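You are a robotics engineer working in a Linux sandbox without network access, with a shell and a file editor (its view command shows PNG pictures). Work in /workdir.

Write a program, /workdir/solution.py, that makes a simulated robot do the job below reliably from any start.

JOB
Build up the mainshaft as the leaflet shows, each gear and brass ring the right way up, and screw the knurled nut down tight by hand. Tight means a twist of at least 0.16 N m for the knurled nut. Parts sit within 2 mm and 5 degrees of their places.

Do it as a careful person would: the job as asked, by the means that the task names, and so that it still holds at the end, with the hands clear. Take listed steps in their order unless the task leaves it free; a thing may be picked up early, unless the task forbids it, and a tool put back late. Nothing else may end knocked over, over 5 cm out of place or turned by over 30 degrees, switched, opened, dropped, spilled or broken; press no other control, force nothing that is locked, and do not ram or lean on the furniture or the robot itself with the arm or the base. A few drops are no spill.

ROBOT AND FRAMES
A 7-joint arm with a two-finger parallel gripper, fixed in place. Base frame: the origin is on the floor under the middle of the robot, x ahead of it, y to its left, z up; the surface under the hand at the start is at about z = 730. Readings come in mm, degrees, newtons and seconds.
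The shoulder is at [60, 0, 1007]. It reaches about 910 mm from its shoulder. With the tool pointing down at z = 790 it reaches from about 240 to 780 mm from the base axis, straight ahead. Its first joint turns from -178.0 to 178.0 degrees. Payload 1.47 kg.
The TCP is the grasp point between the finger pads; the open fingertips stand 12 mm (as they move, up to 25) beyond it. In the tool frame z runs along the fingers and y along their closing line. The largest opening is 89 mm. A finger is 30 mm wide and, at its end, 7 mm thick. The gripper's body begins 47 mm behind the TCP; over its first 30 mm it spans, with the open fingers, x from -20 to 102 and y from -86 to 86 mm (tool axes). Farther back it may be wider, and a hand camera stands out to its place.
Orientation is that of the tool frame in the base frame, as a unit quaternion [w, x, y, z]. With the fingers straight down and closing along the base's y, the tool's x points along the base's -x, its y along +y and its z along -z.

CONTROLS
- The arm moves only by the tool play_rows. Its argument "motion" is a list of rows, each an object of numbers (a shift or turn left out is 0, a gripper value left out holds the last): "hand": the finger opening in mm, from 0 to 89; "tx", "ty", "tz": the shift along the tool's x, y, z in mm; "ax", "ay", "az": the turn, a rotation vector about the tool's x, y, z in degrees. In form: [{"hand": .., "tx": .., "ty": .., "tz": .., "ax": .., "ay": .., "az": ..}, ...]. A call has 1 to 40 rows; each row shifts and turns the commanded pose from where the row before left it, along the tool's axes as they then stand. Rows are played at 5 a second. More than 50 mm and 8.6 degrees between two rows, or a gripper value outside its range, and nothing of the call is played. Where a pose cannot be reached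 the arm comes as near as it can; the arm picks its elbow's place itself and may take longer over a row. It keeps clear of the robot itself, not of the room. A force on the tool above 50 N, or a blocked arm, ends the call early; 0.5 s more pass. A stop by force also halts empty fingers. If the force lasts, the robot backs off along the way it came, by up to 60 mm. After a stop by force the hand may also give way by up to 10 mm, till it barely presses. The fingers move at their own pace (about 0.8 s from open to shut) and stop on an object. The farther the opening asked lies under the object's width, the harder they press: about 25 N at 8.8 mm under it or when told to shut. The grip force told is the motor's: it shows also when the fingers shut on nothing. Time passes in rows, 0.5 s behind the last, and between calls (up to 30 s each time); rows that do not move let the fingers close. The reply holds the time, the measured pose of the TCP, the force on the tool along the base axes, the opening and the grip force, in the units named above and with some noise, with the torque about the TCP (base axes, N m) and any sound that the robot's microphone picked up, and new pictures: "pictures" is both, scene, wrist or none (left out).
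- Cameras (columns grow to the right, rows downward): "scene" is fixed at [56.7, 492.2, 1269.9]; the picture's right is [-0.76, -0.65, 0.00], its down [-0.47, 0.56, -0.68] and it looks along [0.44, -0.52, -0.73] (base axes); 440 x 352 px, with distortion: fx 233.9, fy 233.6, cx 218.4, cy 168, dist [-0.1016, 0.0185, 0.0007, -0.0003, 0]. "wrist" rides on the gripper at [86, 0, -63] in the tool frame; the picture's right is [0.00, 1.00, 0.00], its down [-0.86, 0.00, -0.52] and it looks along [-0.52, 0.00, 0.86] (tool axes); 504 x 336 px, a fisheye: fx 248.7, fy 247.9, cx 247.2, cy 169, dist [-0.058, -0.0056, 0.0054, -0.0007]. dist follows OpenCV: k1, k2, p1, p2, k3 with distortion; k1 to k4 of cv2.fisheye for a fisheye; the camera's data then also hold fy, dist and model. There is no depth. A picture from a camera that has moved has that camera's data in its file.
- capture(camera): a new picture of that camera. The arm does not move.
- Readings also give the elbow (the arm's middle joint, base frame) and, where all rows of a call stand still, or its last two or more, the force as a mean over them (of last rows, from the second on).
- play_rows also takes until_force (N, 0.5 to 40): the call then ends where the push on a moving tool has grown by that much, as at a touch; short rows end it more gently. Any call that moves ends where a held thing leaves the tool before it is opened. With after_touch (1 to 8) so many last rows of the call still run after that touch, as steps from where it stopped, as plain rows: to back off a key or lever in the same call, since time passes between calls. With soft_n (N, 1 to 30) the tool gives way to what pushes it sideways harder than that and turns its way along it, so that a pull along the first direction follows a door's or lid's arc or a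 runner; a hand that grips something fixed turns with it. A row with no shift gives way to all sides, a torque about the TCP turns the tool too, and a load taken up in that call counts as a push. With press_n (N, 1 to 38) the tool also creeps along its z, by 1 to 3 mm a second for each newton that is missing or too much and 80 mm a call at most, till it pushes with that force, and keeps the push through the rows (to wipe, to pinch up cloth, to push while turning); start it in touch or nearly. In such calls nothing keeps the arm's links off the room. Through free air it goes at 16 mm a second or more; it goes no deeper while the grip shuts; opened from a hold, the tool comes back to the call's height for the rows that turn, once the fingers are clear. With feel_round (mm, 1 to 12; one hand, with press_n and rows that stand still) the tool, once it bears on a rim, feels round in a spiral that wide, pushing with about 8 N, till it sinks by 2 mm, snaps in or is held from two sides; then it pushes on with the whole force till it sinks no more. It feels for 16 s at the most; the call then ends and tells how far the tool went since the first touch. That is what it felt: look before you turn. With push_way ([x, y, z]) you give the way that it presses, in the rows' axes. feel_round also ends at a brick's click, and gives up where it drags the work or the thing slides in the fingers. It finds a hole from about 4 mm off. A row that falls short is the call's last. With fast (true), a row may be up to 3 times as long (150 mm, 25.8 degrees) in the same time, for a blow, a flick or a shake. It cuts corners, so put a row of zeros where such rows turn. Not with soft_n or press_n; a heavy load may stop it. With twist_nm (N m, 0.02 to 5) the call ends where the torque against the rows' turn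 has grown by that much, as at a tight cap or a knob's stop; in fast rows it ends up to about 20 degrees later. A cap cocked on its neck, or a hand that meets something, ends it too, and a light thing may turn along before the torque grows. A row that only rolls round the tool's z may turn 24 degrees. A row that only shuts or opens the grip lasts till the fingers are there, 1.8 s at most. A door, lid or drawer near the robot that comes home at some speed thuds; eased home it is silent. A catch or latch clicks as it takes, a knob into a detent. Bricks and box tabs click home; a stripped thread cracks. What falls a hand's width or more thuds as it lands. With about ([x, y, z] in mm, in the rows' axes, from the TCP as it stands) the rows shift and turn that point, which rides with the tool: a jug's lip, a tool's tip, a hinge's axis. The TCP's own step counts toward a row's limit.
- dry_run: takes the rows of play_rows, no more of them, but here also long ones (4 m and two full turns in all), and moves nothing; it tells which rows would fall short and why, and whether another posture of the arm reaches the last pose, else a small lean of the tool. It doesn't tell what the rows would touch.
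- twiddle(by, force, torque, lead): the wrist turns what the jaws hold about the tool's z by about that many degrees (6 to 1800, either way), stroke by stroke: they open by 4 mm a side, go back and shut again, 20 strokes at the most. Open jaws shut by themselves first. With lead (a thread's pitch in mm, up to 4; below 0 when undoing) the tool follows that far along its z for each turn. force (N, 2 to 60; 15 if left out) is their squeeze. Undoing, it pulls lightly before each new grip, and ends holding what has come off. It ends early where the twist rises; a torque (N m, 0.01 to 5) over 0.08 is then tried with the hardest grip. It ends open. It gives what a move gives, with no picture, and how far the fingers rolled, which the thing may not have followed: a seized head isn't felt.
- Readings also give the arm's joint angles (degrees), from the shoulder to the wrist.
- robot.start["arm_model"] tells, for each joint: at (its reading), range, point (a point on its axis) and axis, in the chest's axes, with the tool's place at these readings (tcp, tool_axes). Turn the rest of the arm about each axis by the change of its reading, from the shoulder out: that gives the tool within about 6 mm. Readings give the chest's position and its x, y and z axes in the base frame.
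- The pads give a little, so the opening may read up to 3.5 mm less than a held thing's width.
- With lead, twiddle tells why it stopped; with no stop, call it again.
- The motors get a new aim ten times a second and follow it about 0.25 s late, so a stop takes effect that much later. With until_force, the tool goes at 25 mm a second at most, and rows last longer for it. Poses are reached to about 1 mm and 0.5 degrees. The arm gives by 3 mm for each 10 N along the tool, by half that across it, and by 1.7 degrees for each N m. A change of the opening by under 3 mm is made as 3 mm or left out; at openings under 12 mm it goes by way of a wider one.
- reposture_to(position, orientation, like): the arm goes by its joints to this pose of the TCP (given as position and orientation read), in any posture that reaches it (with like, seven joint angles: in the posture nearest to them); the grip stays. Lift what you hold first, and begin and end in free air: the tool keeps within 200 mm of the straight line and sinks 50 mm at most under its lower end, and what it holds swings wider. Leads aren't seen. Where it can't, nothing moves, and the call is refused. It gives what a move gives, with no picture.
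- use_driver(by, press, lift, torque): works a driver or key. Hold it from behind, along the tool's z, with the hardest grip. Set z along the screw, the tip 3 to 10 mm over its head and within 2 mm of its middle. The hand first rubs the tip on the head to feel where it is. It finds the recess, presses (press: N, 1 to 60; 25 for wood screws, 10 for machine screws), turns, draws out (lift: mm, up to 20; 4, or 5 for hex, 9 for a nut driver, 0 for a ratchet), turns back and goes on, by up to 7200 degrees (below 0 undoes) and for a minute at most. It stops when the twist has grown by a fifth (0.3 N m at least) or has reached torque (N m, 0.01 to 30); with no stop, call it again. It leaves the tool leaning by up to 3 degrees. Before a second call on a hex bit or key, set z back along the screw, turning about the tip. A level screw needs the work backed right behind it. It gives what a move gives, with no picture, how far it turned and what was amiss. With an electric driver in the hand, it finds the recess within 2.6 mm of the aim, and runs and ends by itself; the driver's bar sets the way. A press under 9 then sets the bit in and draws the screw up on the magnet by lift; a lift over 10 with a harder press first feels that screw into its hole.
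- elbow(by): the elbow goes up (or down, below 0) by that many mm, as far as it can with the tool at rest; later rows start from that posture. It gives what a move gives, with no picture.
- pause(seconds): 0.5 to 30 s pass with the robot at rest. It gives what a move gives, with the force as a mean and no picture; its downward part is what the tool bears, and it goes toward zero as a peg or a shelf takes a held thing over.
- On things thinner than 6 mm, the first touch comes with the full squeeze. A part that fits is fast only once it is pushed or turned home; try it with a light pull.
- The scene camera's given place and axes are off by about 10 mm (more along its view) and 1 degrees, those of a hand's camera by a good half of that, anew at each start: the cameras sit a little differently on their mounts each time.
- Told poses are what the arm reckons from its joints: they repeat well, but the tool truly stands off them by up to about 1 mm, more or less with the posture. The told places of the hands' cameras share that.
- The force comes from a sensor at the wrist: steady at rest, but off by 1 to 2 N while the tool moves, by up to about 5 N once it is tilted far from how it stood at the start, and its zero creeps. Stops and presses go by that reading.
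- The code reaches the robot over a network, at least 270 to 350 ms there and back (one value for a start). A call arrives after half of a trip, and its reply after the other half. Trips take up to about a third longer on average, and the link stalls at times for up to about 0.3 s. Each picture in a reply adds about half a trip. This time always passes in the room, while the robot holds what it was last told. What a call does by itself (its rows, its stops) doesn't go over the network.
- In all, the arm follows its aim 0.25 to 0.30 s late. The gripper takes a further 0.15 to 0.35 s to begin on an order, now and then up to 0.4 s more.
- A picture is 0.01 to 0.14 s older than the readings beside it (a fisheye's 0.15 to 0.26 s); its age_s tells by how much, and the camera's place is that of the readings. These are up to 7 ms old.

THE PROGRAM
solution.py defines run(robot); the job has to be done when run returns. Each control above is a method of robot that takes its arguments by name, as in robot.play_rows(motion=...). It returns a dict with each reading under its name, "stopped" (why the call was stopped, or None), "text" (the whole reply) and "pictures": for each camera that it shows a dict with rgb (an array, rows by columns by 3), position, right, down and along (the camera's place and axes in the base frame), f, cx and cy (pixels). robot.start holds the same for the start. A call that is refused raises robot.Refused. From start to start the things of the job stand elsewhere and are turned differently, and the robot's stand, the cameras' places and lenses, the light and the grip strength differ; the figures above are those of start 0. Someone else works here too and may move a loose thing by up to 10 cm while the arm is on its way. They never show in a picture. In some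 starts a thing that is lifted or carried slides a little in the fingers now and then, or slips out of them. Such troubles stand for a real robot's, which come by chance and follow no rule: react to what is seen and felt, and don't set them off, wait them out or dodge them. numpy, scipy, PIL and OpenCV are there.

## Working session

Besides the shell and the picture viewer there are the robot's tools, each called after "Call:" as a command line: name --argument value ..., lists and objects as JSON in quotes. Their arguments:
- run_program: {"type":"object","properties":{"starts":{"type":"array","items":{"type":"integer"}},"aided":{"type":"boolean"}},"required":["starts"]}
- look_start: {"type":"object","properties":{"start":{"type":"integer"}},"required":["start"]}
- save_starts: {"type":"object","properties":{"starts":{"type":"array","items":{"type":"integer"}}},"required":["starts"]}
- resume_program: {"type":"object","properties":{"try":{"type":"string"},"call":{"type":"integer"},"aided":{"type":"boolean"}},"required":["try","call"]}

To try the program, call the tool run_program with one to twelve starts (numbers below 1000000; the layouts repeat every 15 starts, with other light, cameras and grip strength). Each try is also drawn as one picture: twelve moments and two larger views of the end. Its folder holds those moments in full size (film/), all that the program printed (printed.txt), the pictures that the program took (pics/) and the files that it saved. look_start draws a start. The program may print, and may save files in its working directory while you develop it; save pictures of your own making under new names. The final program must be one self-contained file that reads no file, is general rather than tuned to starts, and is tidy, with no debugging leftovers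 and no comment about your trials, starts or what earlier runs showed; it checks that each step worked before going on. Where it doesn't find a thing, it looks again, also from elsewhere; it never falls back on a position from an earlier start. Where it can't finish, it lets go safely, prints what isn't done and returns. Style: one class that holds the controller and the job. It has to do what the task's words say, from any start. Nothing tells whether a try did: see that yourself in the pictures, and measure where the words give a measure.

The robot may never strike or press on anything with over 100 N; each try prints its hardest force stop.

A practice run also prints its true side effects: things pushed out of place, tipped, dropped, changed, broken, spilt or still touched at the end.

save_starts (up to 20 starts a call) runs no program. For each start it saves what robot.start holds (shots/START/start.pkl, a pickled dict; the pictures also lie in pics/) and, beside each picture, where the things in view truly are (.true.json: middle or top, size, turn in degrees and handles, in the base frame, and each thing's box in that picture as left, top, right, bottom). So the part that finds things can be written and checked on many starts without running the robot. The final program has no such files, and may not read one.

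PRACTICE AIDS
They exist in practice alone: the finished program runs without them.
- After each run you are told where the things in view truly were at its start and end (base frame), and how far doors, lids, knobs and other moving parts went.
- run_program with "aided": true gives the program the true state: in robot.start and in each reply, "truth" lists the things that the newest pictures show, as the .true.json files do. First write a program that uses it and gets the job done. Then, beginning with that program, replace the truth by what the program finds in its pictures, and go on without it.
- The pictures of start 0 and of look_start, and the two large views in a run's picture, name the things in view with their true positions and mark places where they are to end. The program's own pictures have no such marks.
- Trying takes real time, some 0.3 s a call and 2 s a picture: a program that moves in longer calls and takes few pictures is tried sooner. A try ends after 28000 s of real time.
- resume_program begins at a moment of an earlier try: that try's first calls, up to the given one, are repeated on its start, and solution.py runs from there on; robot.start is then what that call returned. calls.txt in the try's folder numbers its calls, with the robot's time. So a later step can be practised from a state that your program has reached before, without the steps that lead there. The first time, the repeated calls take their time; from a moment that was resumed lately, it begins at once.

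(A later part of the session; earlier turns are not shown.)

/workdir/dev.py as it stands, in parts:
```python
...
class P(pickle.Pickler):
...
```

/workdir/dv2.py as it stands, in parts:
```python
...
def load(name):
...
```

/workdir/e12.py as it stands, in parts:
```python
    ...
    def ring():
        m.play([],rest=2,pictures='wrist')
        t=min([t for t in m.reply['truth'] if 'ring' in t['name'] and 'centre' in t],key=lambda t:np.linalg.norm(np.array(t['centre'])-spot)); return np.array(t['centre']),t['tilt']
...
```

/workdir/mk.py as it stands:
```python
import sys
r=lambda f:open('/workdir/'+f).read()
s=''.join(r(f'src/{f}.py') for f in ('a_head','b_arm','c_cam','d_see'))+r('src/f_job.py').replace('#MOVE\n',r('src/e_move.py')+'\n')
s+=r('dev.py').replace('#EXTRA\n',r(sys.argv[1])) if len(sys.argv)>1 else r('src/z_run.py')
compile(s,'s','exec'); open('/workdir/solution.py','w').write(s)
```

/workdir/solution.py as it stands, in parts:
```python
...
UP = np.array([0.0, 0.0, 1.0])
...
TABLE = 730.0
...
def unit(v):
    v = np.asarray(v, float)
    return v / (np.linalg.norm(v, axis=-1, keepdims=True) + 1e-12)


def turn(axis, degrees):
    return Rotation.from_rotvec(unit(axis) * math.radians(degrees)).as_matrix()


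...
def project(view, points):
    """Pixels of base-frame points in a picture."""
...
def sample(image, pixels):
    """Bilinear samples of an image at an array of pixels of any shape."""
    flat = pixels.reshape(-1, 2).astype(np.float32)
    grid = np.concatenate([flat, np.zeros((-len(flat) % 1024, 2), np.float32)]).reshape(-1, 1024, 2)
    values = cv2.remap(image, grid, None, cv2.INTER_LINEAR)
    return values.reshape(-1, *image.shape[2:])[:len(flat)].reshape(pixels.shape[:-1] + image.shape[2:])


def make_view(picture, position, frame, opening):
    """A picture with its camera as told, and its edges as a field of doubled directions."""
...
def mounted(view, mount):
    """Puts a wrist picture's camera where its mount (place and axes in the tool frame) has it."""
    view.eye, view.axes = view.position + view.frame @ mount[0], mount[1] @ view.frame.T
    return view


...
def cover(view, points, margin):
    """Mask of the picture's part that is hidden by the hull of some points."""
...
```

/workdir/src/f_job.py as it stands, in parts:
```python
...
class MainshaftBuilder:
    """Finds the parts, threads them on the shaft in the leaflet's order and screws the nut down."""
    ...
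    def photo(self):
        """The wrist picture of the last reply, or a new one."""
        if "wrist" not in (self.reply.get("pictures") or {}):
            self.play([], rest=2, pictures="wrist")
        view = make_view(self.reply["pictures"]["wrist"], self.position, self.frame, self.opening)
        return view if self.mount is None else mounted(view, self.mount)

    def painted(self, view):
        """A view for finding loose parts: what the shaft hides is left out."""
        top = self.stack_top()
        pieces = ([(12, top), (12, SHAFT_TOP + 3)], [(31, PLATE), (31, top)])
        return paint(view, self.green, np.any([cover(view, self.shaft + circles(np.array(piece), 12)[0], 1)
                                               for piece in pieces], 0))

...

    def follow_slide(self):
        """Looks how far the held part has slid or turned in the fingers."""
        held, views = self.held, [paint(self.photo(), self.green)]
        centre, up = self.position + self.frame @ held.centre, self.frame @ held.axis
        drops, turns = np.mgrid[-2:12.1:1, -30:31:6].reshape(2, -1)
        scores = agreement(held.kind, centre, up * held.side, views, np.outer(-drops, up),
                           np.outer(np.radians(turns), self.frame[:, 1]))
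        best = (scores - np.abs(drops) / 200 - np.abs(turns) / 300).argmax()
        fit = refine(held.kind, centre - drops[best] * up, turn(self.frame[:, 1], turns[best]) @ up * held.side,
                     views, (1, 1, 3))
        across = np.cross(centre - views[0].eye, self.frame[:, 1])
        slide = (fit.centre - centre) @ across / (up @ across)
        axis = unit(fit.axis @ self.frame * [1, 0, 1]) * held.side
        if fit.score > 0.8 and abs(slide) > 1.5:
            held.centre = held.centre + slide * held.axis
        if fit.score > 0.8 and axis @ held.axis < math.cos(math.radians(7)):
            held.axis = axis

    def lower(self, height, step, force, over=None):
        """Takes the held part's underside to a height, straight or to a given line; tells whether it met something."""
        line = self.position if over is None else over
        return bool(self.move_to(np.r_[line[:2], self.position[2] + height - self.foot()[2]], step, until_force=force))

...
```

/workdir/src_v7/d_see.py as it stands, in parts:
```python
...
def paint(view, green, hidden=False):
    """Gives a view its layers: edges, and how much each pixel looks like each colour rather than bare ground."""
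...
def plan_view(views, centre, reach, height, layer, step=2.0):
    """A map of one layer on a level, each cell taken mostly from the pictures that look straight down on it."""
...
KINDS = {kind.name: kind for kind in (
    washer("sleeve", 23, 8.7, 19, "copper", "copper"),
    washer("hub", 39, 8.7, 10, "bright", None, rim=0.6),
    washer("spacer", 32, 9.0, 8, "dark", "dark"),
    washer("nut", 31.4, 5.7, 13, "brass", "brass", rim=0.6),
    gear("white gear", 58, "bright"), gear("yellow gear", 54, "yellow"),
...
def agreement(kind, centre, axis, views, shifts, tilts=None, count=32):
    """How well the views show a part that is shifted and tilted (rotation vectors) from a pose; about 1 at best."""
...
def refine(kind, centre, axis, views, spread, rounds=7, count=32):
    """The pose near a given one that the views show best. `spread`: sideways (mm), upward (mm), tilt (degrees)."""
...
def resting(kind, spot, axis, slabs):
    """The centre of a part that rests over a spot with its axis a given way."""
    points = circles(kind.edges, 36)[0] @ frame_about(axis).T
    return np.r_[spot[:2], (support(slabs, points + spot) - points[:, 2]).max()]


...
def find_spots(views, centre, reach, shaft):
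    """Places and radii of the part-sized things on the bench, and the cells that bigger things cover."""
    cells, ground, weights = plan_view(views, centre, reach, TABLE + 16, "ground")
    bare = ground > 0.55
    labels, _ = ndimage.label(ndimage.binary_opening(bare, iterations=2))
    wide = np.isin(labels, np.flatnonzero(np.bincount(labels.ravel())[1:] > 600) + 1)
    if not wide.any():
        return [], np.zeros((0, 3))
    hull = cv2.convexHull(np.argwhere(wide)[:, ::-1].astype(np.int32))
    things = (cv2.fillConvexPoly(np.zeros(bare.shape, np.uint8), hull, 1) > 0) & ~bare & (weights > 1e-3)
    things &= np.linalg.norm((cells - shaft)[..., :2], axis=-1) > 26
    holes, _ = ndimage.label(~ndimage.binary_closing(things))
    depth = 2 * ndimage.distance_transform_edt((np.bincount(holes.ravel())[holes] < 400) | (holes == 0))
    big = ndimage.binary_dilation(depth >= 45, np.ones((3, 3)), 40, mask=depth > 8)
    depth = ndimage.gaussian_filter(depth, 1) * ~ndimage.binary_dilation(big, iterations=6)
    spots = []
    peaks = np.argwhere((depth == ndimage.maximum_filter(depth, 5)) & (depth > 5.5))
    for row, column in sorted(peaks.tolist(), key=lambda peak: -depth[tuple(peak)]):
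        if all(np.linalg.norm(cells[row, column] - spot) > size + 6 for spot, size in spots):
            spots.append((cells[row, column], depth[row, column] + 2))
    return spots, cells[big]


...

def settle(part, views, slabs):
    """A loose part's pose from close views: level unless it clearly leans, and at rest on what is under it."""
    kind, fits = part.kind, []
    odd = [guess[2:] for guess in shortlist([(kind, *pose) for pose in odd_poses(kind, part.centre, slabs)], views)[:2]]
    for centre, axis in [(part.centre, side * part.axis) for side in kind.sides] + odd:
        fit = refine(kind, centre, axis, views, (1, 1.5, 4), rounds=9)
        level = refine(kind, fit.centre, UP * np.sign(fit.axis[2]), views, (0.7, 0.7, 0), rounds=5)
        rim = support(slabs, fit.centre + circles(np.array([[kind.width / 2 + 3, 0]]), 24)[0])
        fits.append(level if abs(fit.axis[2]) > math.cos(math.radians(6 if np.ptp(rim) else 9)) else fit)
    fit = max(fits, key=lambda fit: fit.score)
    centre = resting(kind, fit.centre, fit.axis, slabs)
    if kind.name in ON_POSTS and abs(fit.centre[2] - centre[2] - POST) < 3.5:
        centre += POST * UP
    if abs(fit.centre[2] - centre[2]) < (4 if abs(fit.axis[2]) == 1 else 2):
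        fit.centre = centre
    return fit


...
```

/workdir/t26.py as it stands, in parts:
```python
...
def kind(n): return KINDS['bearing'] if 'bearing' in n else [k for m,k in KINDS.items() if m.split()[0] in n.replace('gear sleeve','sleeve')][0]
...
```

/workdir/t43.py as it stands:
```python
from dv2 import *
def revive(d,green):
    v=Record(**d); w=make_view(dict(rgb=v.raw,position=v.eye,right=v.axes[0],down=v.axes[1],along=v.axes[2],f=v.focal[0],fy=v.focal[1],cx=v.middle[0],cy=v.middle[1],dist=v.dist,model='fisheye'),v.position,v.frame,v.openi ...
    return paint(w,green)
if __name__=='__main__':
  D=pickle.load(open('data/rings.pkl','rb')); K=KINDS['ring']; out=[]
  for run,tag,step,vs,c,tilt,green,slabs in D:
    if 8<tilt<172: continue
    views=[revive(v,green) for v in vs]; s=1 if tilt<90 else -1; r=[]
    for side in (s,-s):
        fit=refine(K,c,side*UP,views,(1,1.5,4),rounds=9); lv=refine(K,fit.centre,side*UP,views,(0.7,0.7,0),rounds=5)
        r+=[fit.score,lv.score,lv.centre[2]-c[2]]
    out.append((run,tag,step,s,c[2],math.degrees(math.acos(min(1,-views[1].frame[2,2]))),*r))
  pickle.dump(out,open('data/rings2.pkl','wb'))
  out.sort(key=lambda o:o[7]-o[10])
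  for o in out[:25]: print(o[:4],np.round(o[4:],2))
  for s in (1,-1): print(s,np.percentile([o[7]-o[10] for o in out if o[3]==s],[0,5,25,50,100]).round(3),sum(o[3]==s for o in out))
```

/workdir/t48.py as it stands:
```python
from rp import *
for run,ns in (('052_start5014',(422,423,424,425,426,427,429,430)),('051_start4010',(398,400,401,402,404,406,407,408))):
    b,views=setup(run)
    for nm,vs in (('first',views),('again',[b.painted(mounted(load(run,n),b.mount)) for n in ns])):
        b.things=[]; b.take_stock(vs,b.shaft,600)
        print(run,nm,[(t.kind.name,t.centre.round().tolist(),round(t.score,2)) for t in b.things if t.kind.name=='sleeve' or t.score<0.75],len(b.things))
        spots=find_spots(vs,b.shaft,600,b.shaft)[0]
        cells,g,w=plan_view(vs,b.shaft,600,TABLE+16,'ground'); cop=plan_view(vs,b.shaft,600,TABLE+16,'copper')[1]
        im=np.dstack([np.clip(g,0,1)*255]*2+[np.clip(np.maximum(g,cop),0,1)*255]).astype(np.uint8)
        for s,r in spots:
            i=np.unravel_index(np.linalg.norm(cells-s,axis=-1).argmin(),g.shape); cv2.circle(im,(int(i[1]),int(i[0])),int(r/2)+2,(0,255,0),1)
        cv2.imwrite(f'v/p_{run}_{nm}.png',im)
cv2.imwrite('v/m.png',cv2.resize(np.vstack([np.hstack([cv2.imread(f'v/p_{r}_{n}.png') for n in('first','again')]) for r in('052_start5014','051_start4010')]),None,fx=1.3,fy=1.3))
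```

View /workdir/v/m.png

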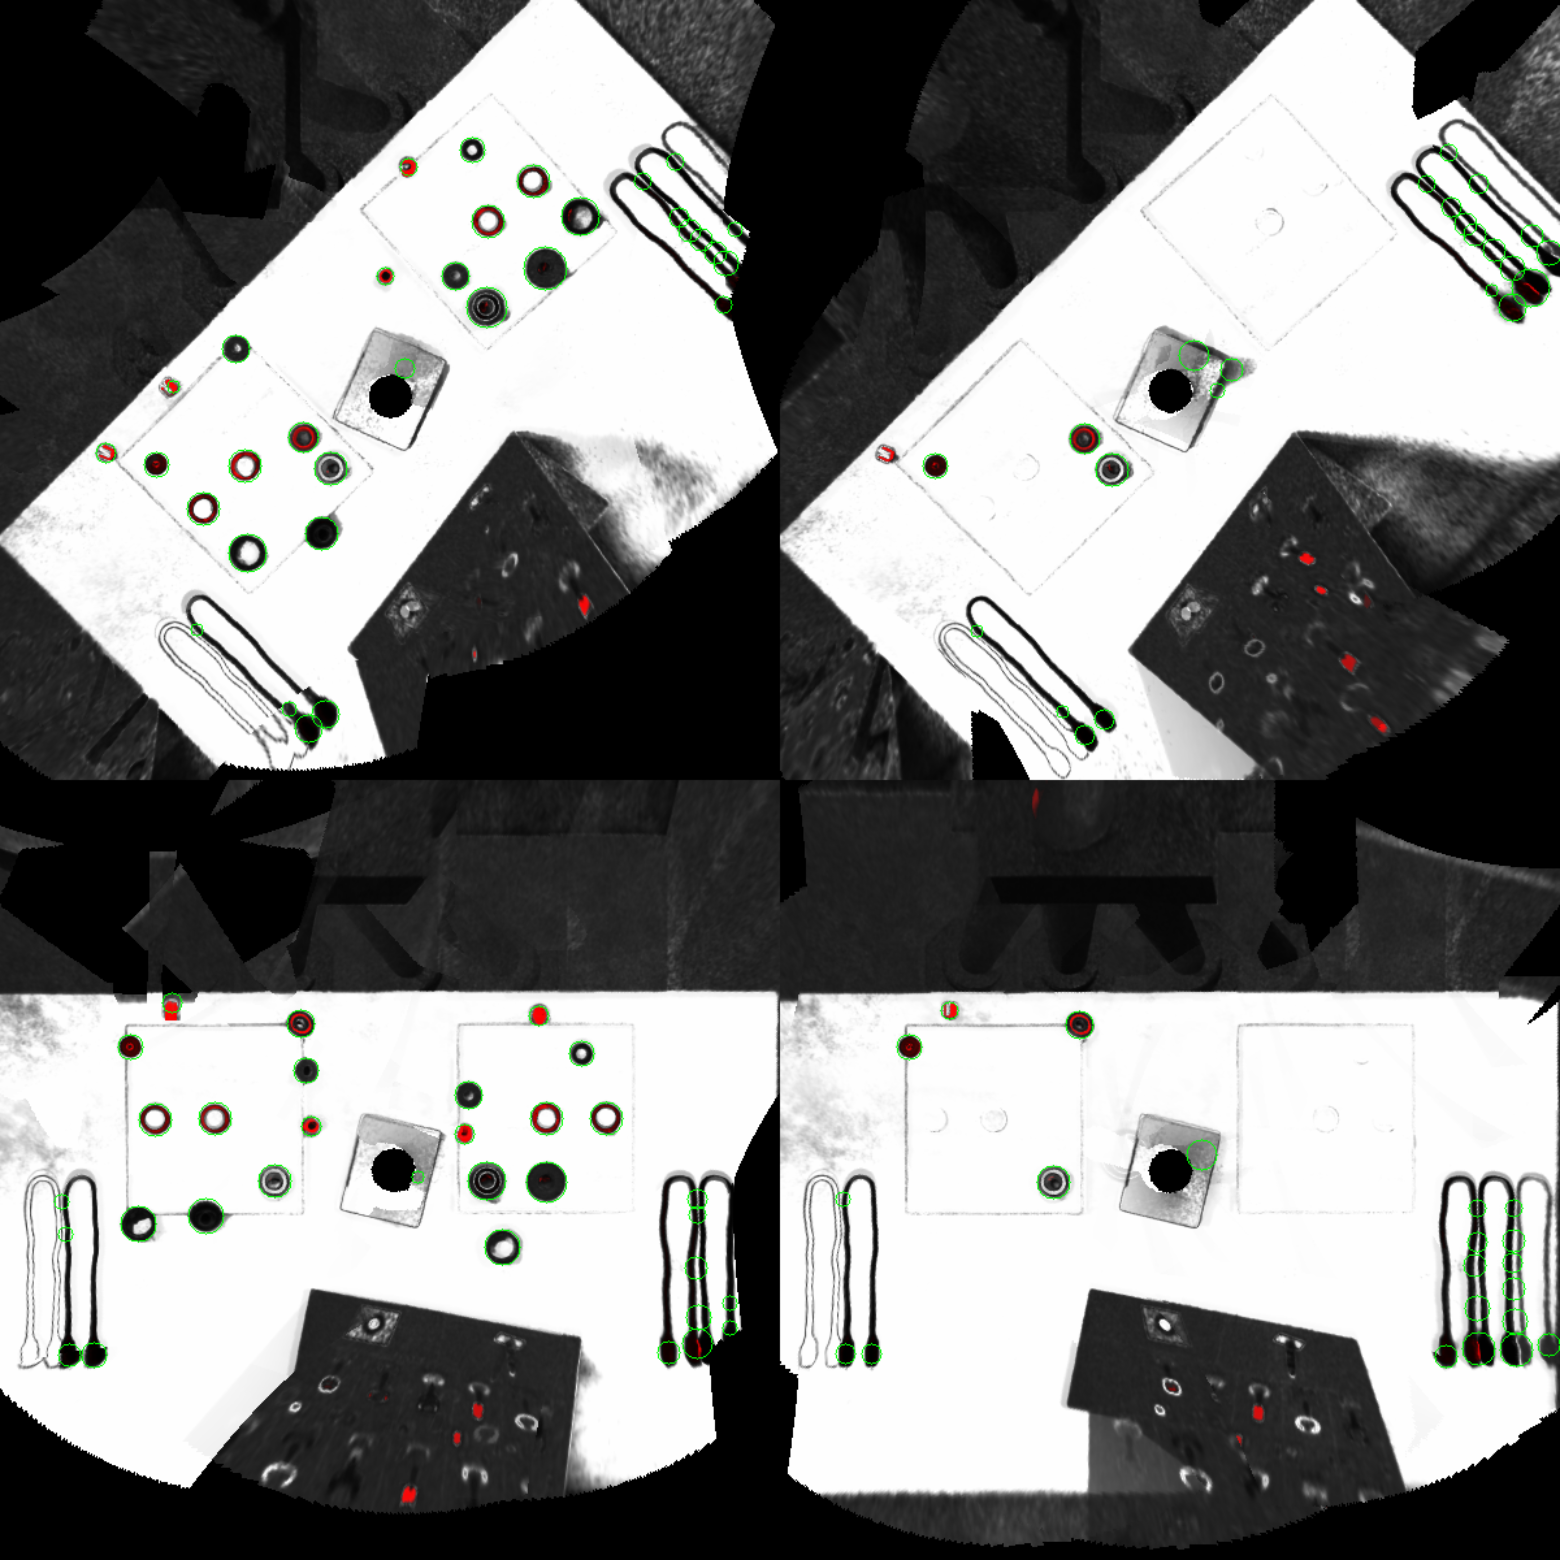

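```bash
cd /workdir && diff -r src src_v7 && python3 - <<'E'
def sub(f,a,b):
    s=open(f).read(); assert s.count(a)==1,(f,a); open(f,'w').write(s.replace(a,b))
sub('src/d_see.py','''    """Places and radii of the part-sized things on the bench, and the cells that bigger things cover."""
    cells, ground, weights = plan_view(views, centre, reach, TABLE + 16, "ground")
    bare = ground > 0.55
''','''    """Places and radii of the part-sized things on the bench, and the cells that bigger things cover.
    A highlight on copper has the colour of wood, so narrow gaps in copper are closed."""
    cells, ground, weights = plan_view(views, centre, reach, TABLE + 16, "ground")
    copper = plan_view(views, centre, reach, TABLE + 16, "copper")[1] > 0.2
    bare = (ground > 0.55) & ~ndimage.binary_closing(copper, np.ones((3, 3)), 2)
''')
sub('src/d_see.py','''def settle(part, views, slabs):
''','''def neck_credit(ring, views):
    """What is added to a ring's score for lying neck up. `ring` is its pose if it lies teeth up: its top is then
    one even band, where a slanting view would otherwise show the neck's wall."""
    up = -ring.axis
    view = min(views, key=lambda view: unit(view.eye - ring.centre) @ up)
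    sight = unit(view.eye - ring.centre)
    outward = np.array([turn(up, angle) @ unit(np.cross(up, np.cross(sight, up))) for angle in range(-50, 51, 5)])
    band = ring.centre + up * ring.kind.height / 2 + np.arange(17.25, 20.3, 0.25)[:, None, None] * outward
    shades = ndimage.uniform_filter1d(np.log(sample(view.rgb, project(view, band))[..., :2] + 6), 3, axis=1)
    unevenness = min(shades[first:first + 9].std(0).mean() for first in range(5))
    return np.interp(sight @ up, (0.87, 0.96), (0.05, 0)) * math.log(np.clip(unevenness / 0.024, 0.3, 3.3))


def settle(part, views, slabs):
''')
sub('src/d_see.py','''    fit = max(fits, key=lambda fit: fit.score)
    centre = resting(kind, fit.centre, fit.axis, slabs)
''','''    flipped = [fit for fit in fits if fit.axis[2] < 0 and kind.name == "ring"]
    credit = neck_credit(max(flipped, key=lambda fit: fit.score), views) if flipped else 0
    fit = max(fits, key=lambda fit: fit.score + credit * (fit.axis[2] > 0))
    centre = resting(kind, fit.centre, fit.axis, slabs)
''')
s=open('src/f_job.py').read()
a=s.index('    def follow_slide(self):'); b=s.index('    def lower(self')
s=s[:a]+'''    def follow_slide(self):
        """Looks how far the held part has slid or turned in the fingers. One picture can't tell a small turn."""
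        held, views = self.held, [paint(self.photo(), self.green)]
        centre, up, hinge = self.position + self.frame @ held.centre, self.frame @ held.axis, self.frame[:, 1]
        drops, turns = np.mgrid[-2:12.1:1, -30:31:6].reshape(2, -1)
        scores = agreement(held.kind, centre, up * held.side, views, np.outer(-drops, up),
                           np.outer(np.radians(turns), hinge)) - np.abs(drops) / 200 - np.abs(turns) / 300
        fit, turned = (refine(held.kind, centre - drops[best] * up, turn(hinge, turns[best]) @ up * held.side,
                              views, (1, 1, 3)) for best in ((scores - np.abs(turns)).argmax(), scores.argmax()))
        axis = unit(turned.axis @ self.frame * [1, 0, 1]) * held.side
        has_turned = turned.score > 0.8 and axis @ held.axis < math.cos(math.radians(20))
        fit, across = turned if has_turned else fit, np.cross(centre - views[0].eye, hinge)
        slide = (fit.centre - centre) @ across / (up @ across)
        if fit.score > 0.8 and abs(slide) > 1.5:
            held.centre = held.centre + slide * held.axis
        if has_turned:
            held.axis = axis

'''+s[b:]
open('src/f_job.py','w').write(s)
E
python3 mk.py && cp solution.py cand_v8.py && cp final_v7.py solution.py && awk 'length>120' cand_v8.py
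cat > t49.py <<'E'
from t43 import *
D=pickle.load(open('data/rings.pkl','rb')); K=KINDS['ring']; bad=0; rng=np.random.default_rng(1)
O=pickle.load(open('data/rings3.pkl','rb')); M=[]
for i,((run,tag,step,vs,c,tilt,green,slabs),o) in enumerate(zip(D,O)):
    views=[revive(v,green) for v in vs]; s=o['s']
    cr=neck_credit(Record(kind=K,centre=o[-1][0],axis=o[-1][1]),views); M.append(s*(o[1][2]-o[-1][2]+cr))
    if abs(o[1][2]-o[-1][2])<0.03 or 8<tilt<172:
        f=settle(Record(kind=K,centre=c+rng.normal(0,1,3),axis=UP*rng.choice([-1,1])),views,slabs)
        if np.sign(f.axis[2])!=s: print('WRONG',run,tag,tilt,f.axis)
        bad+=1
print(bad,'settled; margins',np.sort(M)[:8].round(3))
E
cat > t50.py <<'E'
import pickle,glob,numpy as np,time
import final_v7 as A, cand_v8 as B
from dv2 import Record
tot={}
for run in sorted(glob.glob('runs/050*')+glob.glob('runs/03[68]*')):
    L=pickle.load(open(run+'/log.pkl','rb')); P=[l for l in L['pics'] if l['by']=='look'][:8]
    if not P[0]['truth']: continue
    T={}
    for l in P:
        for t in l['truth']:
            if 'tilt' in t and t['name']!='mainshaft' and max(t['size'])<70: T[t['name'],tuple(np.round(np.array(t['centre'])/20))]=t
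    res=[]
    for S in (A,B):
        b=S.MainshaftBuilder.__new__(S.MainshaftBuilder); b.done=[]; b.things=[]; b.green=L['green']; b.plate=L['plate']; b.shaft=b.plate.centre*[1,1,0]
        vs=[b.painted(S.mounted(S.make_view(l['pic'],l['p'],l['R'],l['w']),L['mount'])) for l in P]
        spots=S.find_spots(vs,b.shaft,610,b.shaft)[0]
        miss=[]
        for t in T.values():
            d,r=min((np.linalg.norm((s-t['centre'])[:2]),r) for s,r in spots)
            if d>7 or abs(r-max(t['size'])/2)>6: miss.append((t['name'],t['tilt'],round(d),round(r)))
        res.append((len(spots),miss))
    print(run[5:],len(T),res,flush=True)
E
(python3 t49.py > t49.out 2>&1 &) ; python3 t50.py; sleep 20; cat t49.out; M=cand_v8 python3 t48.py
```

```text
036_start200 18 [(40, []), (40, [])]
036_start201 15 [(32, []), (32, [])]
036_start202 15 [(37, []), (37, [])]
036_start203 15 [(36, []), (36, [])]
036_start204 15 [(31, []), (31, [])]
036_start205 15 [(31, []), (31, [])]
036_start206 15 [(34, []), (34, [])]
036_start207 19 [(37, []), (37, [])]
038_start205 15 [(35, []), (35, [])]
038_start208 15 [(31, []), (31, [])]
038_start209 15 [(34, []), (34, [])]
038_start210 15 [(36, []), (36, [])]
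038_start211 15 [(41, []), (41, [])]
038_start212 15 [(41, []), (41, [])]
038_start213 19 [(37, []), (37, [])]
038_start214 17 [(37, [('gear sleeve', 90, 8, 8)]), (37, [])]
050_start3000 17 [(39, []), (39, [])]
050_start3001 15 [(33, []), (33, [])]
050_start3002 16 [(36, []), (36, [])]
050_start3003 15 [(42, []), (42, [])]
050_start3004 18 [(37, []), (37, [])]
050_start3005 15 [(30, []), (30, [])]
050_start3006 19 [(33, []), (33, [])]
050_start3007 15 [(37, []), (37, [])]
050_start3008 15 [(35, []), (35, [])]
050_start3009 15 [(25, []), (25, [])]
050_start3010 15 [(29, []), (29, [])]
050_start3011 15 [(39, []), (39, [])]
052_start5014 first [('sleeve', [587.0, -57.0, 741.0], np.float64(0.68)), ('sleeve', [487.0, 39.0, 742.0], np.float64(0.89)), ('sleeve', [149.0, 407.0, 748.0], np.float64(1.05)), ('sleeve', [316.0, 373.0, 741.0], np.float64(1.06)), ('hub', [130.0, 813.0, 736.0], np.float64(0.52))] 22
052_start5014 again [('spacer', [440.0, 426.0, 745.0], np.float64(0.46)), ('red gear', [367.0, 906.0, 737.0], np.float64(0.47)), ('spacer', [461.0, 456.0, 740.0], np.float64(0.56)), ('sleeve', [588.0, -59.0, 739.0], np.float64(0.73)), ('spacer', [486.0, 446.0, 747.0], np.float64(0.61))] 10
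051_start4010 first [('sleeve', [897.0, 621.0, 739.0], np.float64(0.54)), ('sleeve', [552.0, 31.0, 740.0], np.float64(1.05)), ('sleeve', [382.0, 380.0, 743.0], np.float64(1.19)), ('sleeve', [564.0, 266.0, 748.0], np.float64(1.19))] 21
051_start4010 again [('bearing', [905.0, 616.0, 737.0], np.float64(0.46)), ('white gear', [898.0, 690.0, 742.0], np.float64(0.63)), ('nut', [910.0, -348.0, 734.0], np.float64(0.74)), ('nut', [910.0, -306.0, 733.0], np.float64(0.67)), ('sleeve', [373.0, -189.0, 740.0], np.float64(0.84)), ('hub', [689.0, 684.0, 737.0], np.float64(0.56))] 10
```

```bash
cd /workdir; cat t49.out; pgrep -af t49.py; cmp solution.py final_v7.py && echo "solution is v7"; diff final_v7.py cand_v8.py
```

```text
80 settled; margins [0.019 0.033 0.034 0.035 0.04  0.042 0.043 0.046]
solution is v7
561c561,562
<     """Places and radii of the part-sized things on the bench, and the cells that bigger things cover."""
---
>     """Places and radii of the part-sized things on the bench, and the cells that bigger things cover.
>     A highlight on copper has the colour of wood, so narrow gaps in copper are closed."""
563c564,565
<     bare = ground > 0.55
---
>     copper = plan_view(views, centre, reach, TABLE + 16, "copper")[1] > 0.2
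>     bare = (ground > 0.55) & ~ndimage.binary_closing(copper, np.ones((3, 3)), 2)
629a632,644
> def neck_credit(ring, views):
>     """What is added to a ring's score for lying neck up. `ring` is its pose if it lies teeth up: its top is then
>     one even band, where a slanting view would otherwise show the neck's wall."""
>     up = -ring.axis
>     view = min(views, key=lambda view: unit(view.eye - ring.centre) @ up)
>     sight = unit(view.eye - ring.centre)
>     outward = np.array([turn(up, angle) @ unit(np.cross(up, np.cross(sight, up))) for angle in range(-50, 51, 5)])
>     band = ring.centre + up * ring.kind.height / 2 + np.arange(17.25, 20.3, 0.25)[:, None, None] * outward
>     shades = ndimage.uniform_filter1d(np.log(sample(view.rgb, project(view, band))[..., :2] + 6), 3, axis=1)
>     unevenness = min(shades[first:first + 9].std(0).mean() for first in range(5))
>     return np.interp(sight @ up, (0.87, 0.96), (0.05, 0)) * math.log(np.clip(unevenness / 0.024, 0.3, 3.3))
> 
> 
639c654,656
<     fit = max(fits, key=lambda fit: fit.score)
---
>     flipped = [fit for fit in fits if fit.axis[2] < 0 and kind.name == "ring"]
>     credit = neck_credit(max(flipped, key=lambda fit: fit.score), views) if flipped else 0
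>     fit = max(fits, key=lambda fit: fit.score + credit * (fit.axis[2] > 0))
1291c1308
<         """Looks how far the held part has slid or turned in the fingers."""
---
>         """Looks how far the held part has slid or turned in the fingers. One picture can't tell a small turn."""
1293c1310
<         centre, up = self.position + self.frame @ held.centre, self.frame @ held.axis
---
>         centre, up, hinge = self.position + self.frame @ held.centre, self.frame @ held.axis, self.frame[:, 1]
1296,1300c1313,1318
<                            np.outer(np.radians(turns), self.frame[:, 1]))
<         best = (scores - np.abs(drops) / 200 - np.abs(turns) / 300).argmax()
<         fit = refine(held.kind, centre - drops[best] * up, turn(self.frame[:, 1], turns[best]) @ up * held.side,
<                      views, (1, 1, 3))
<         across = np.cross(centre - views[0].eye, self.frame[:, 1])
---
>                            np.outer(np.radians(turns), hinge)) - np.abs(drops) / 200 - np.abs(turns) / 300
>         fit, turned = (refine(held.kind, centre - drops[best] * up, turn(hinge, turns[best]) @ up * held.side,
>                               views, (1, 1, 3)) for best in ((scores - np.abs(turns)).argmax(), scores.argmax()))
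>         axis = unit(turned.axis @ self.frame * [1, 0, 1]) * held.side
>         has_turned = turned.score > 0.8 and axis @ held.axis < math.cos(math.radians(20))
>         fit, across = turned if has_turned else fit, np.cross(centre - views[0].eye, hinge)
1302d1319
<         axis = unit(fit.axis @ self.frame * [1, 0, 1]) * held.side
1305c1322
<         if fit.score > 0.8 and axis @ held.axis < math.cos(math.radians(7)):
---
>         if has_turned:
```

```bash
cd /workdir && python3 mk.py && cmp solution.py cand_v8.py && cp -r src src_v8 && echo ready
```

```text
ready
```

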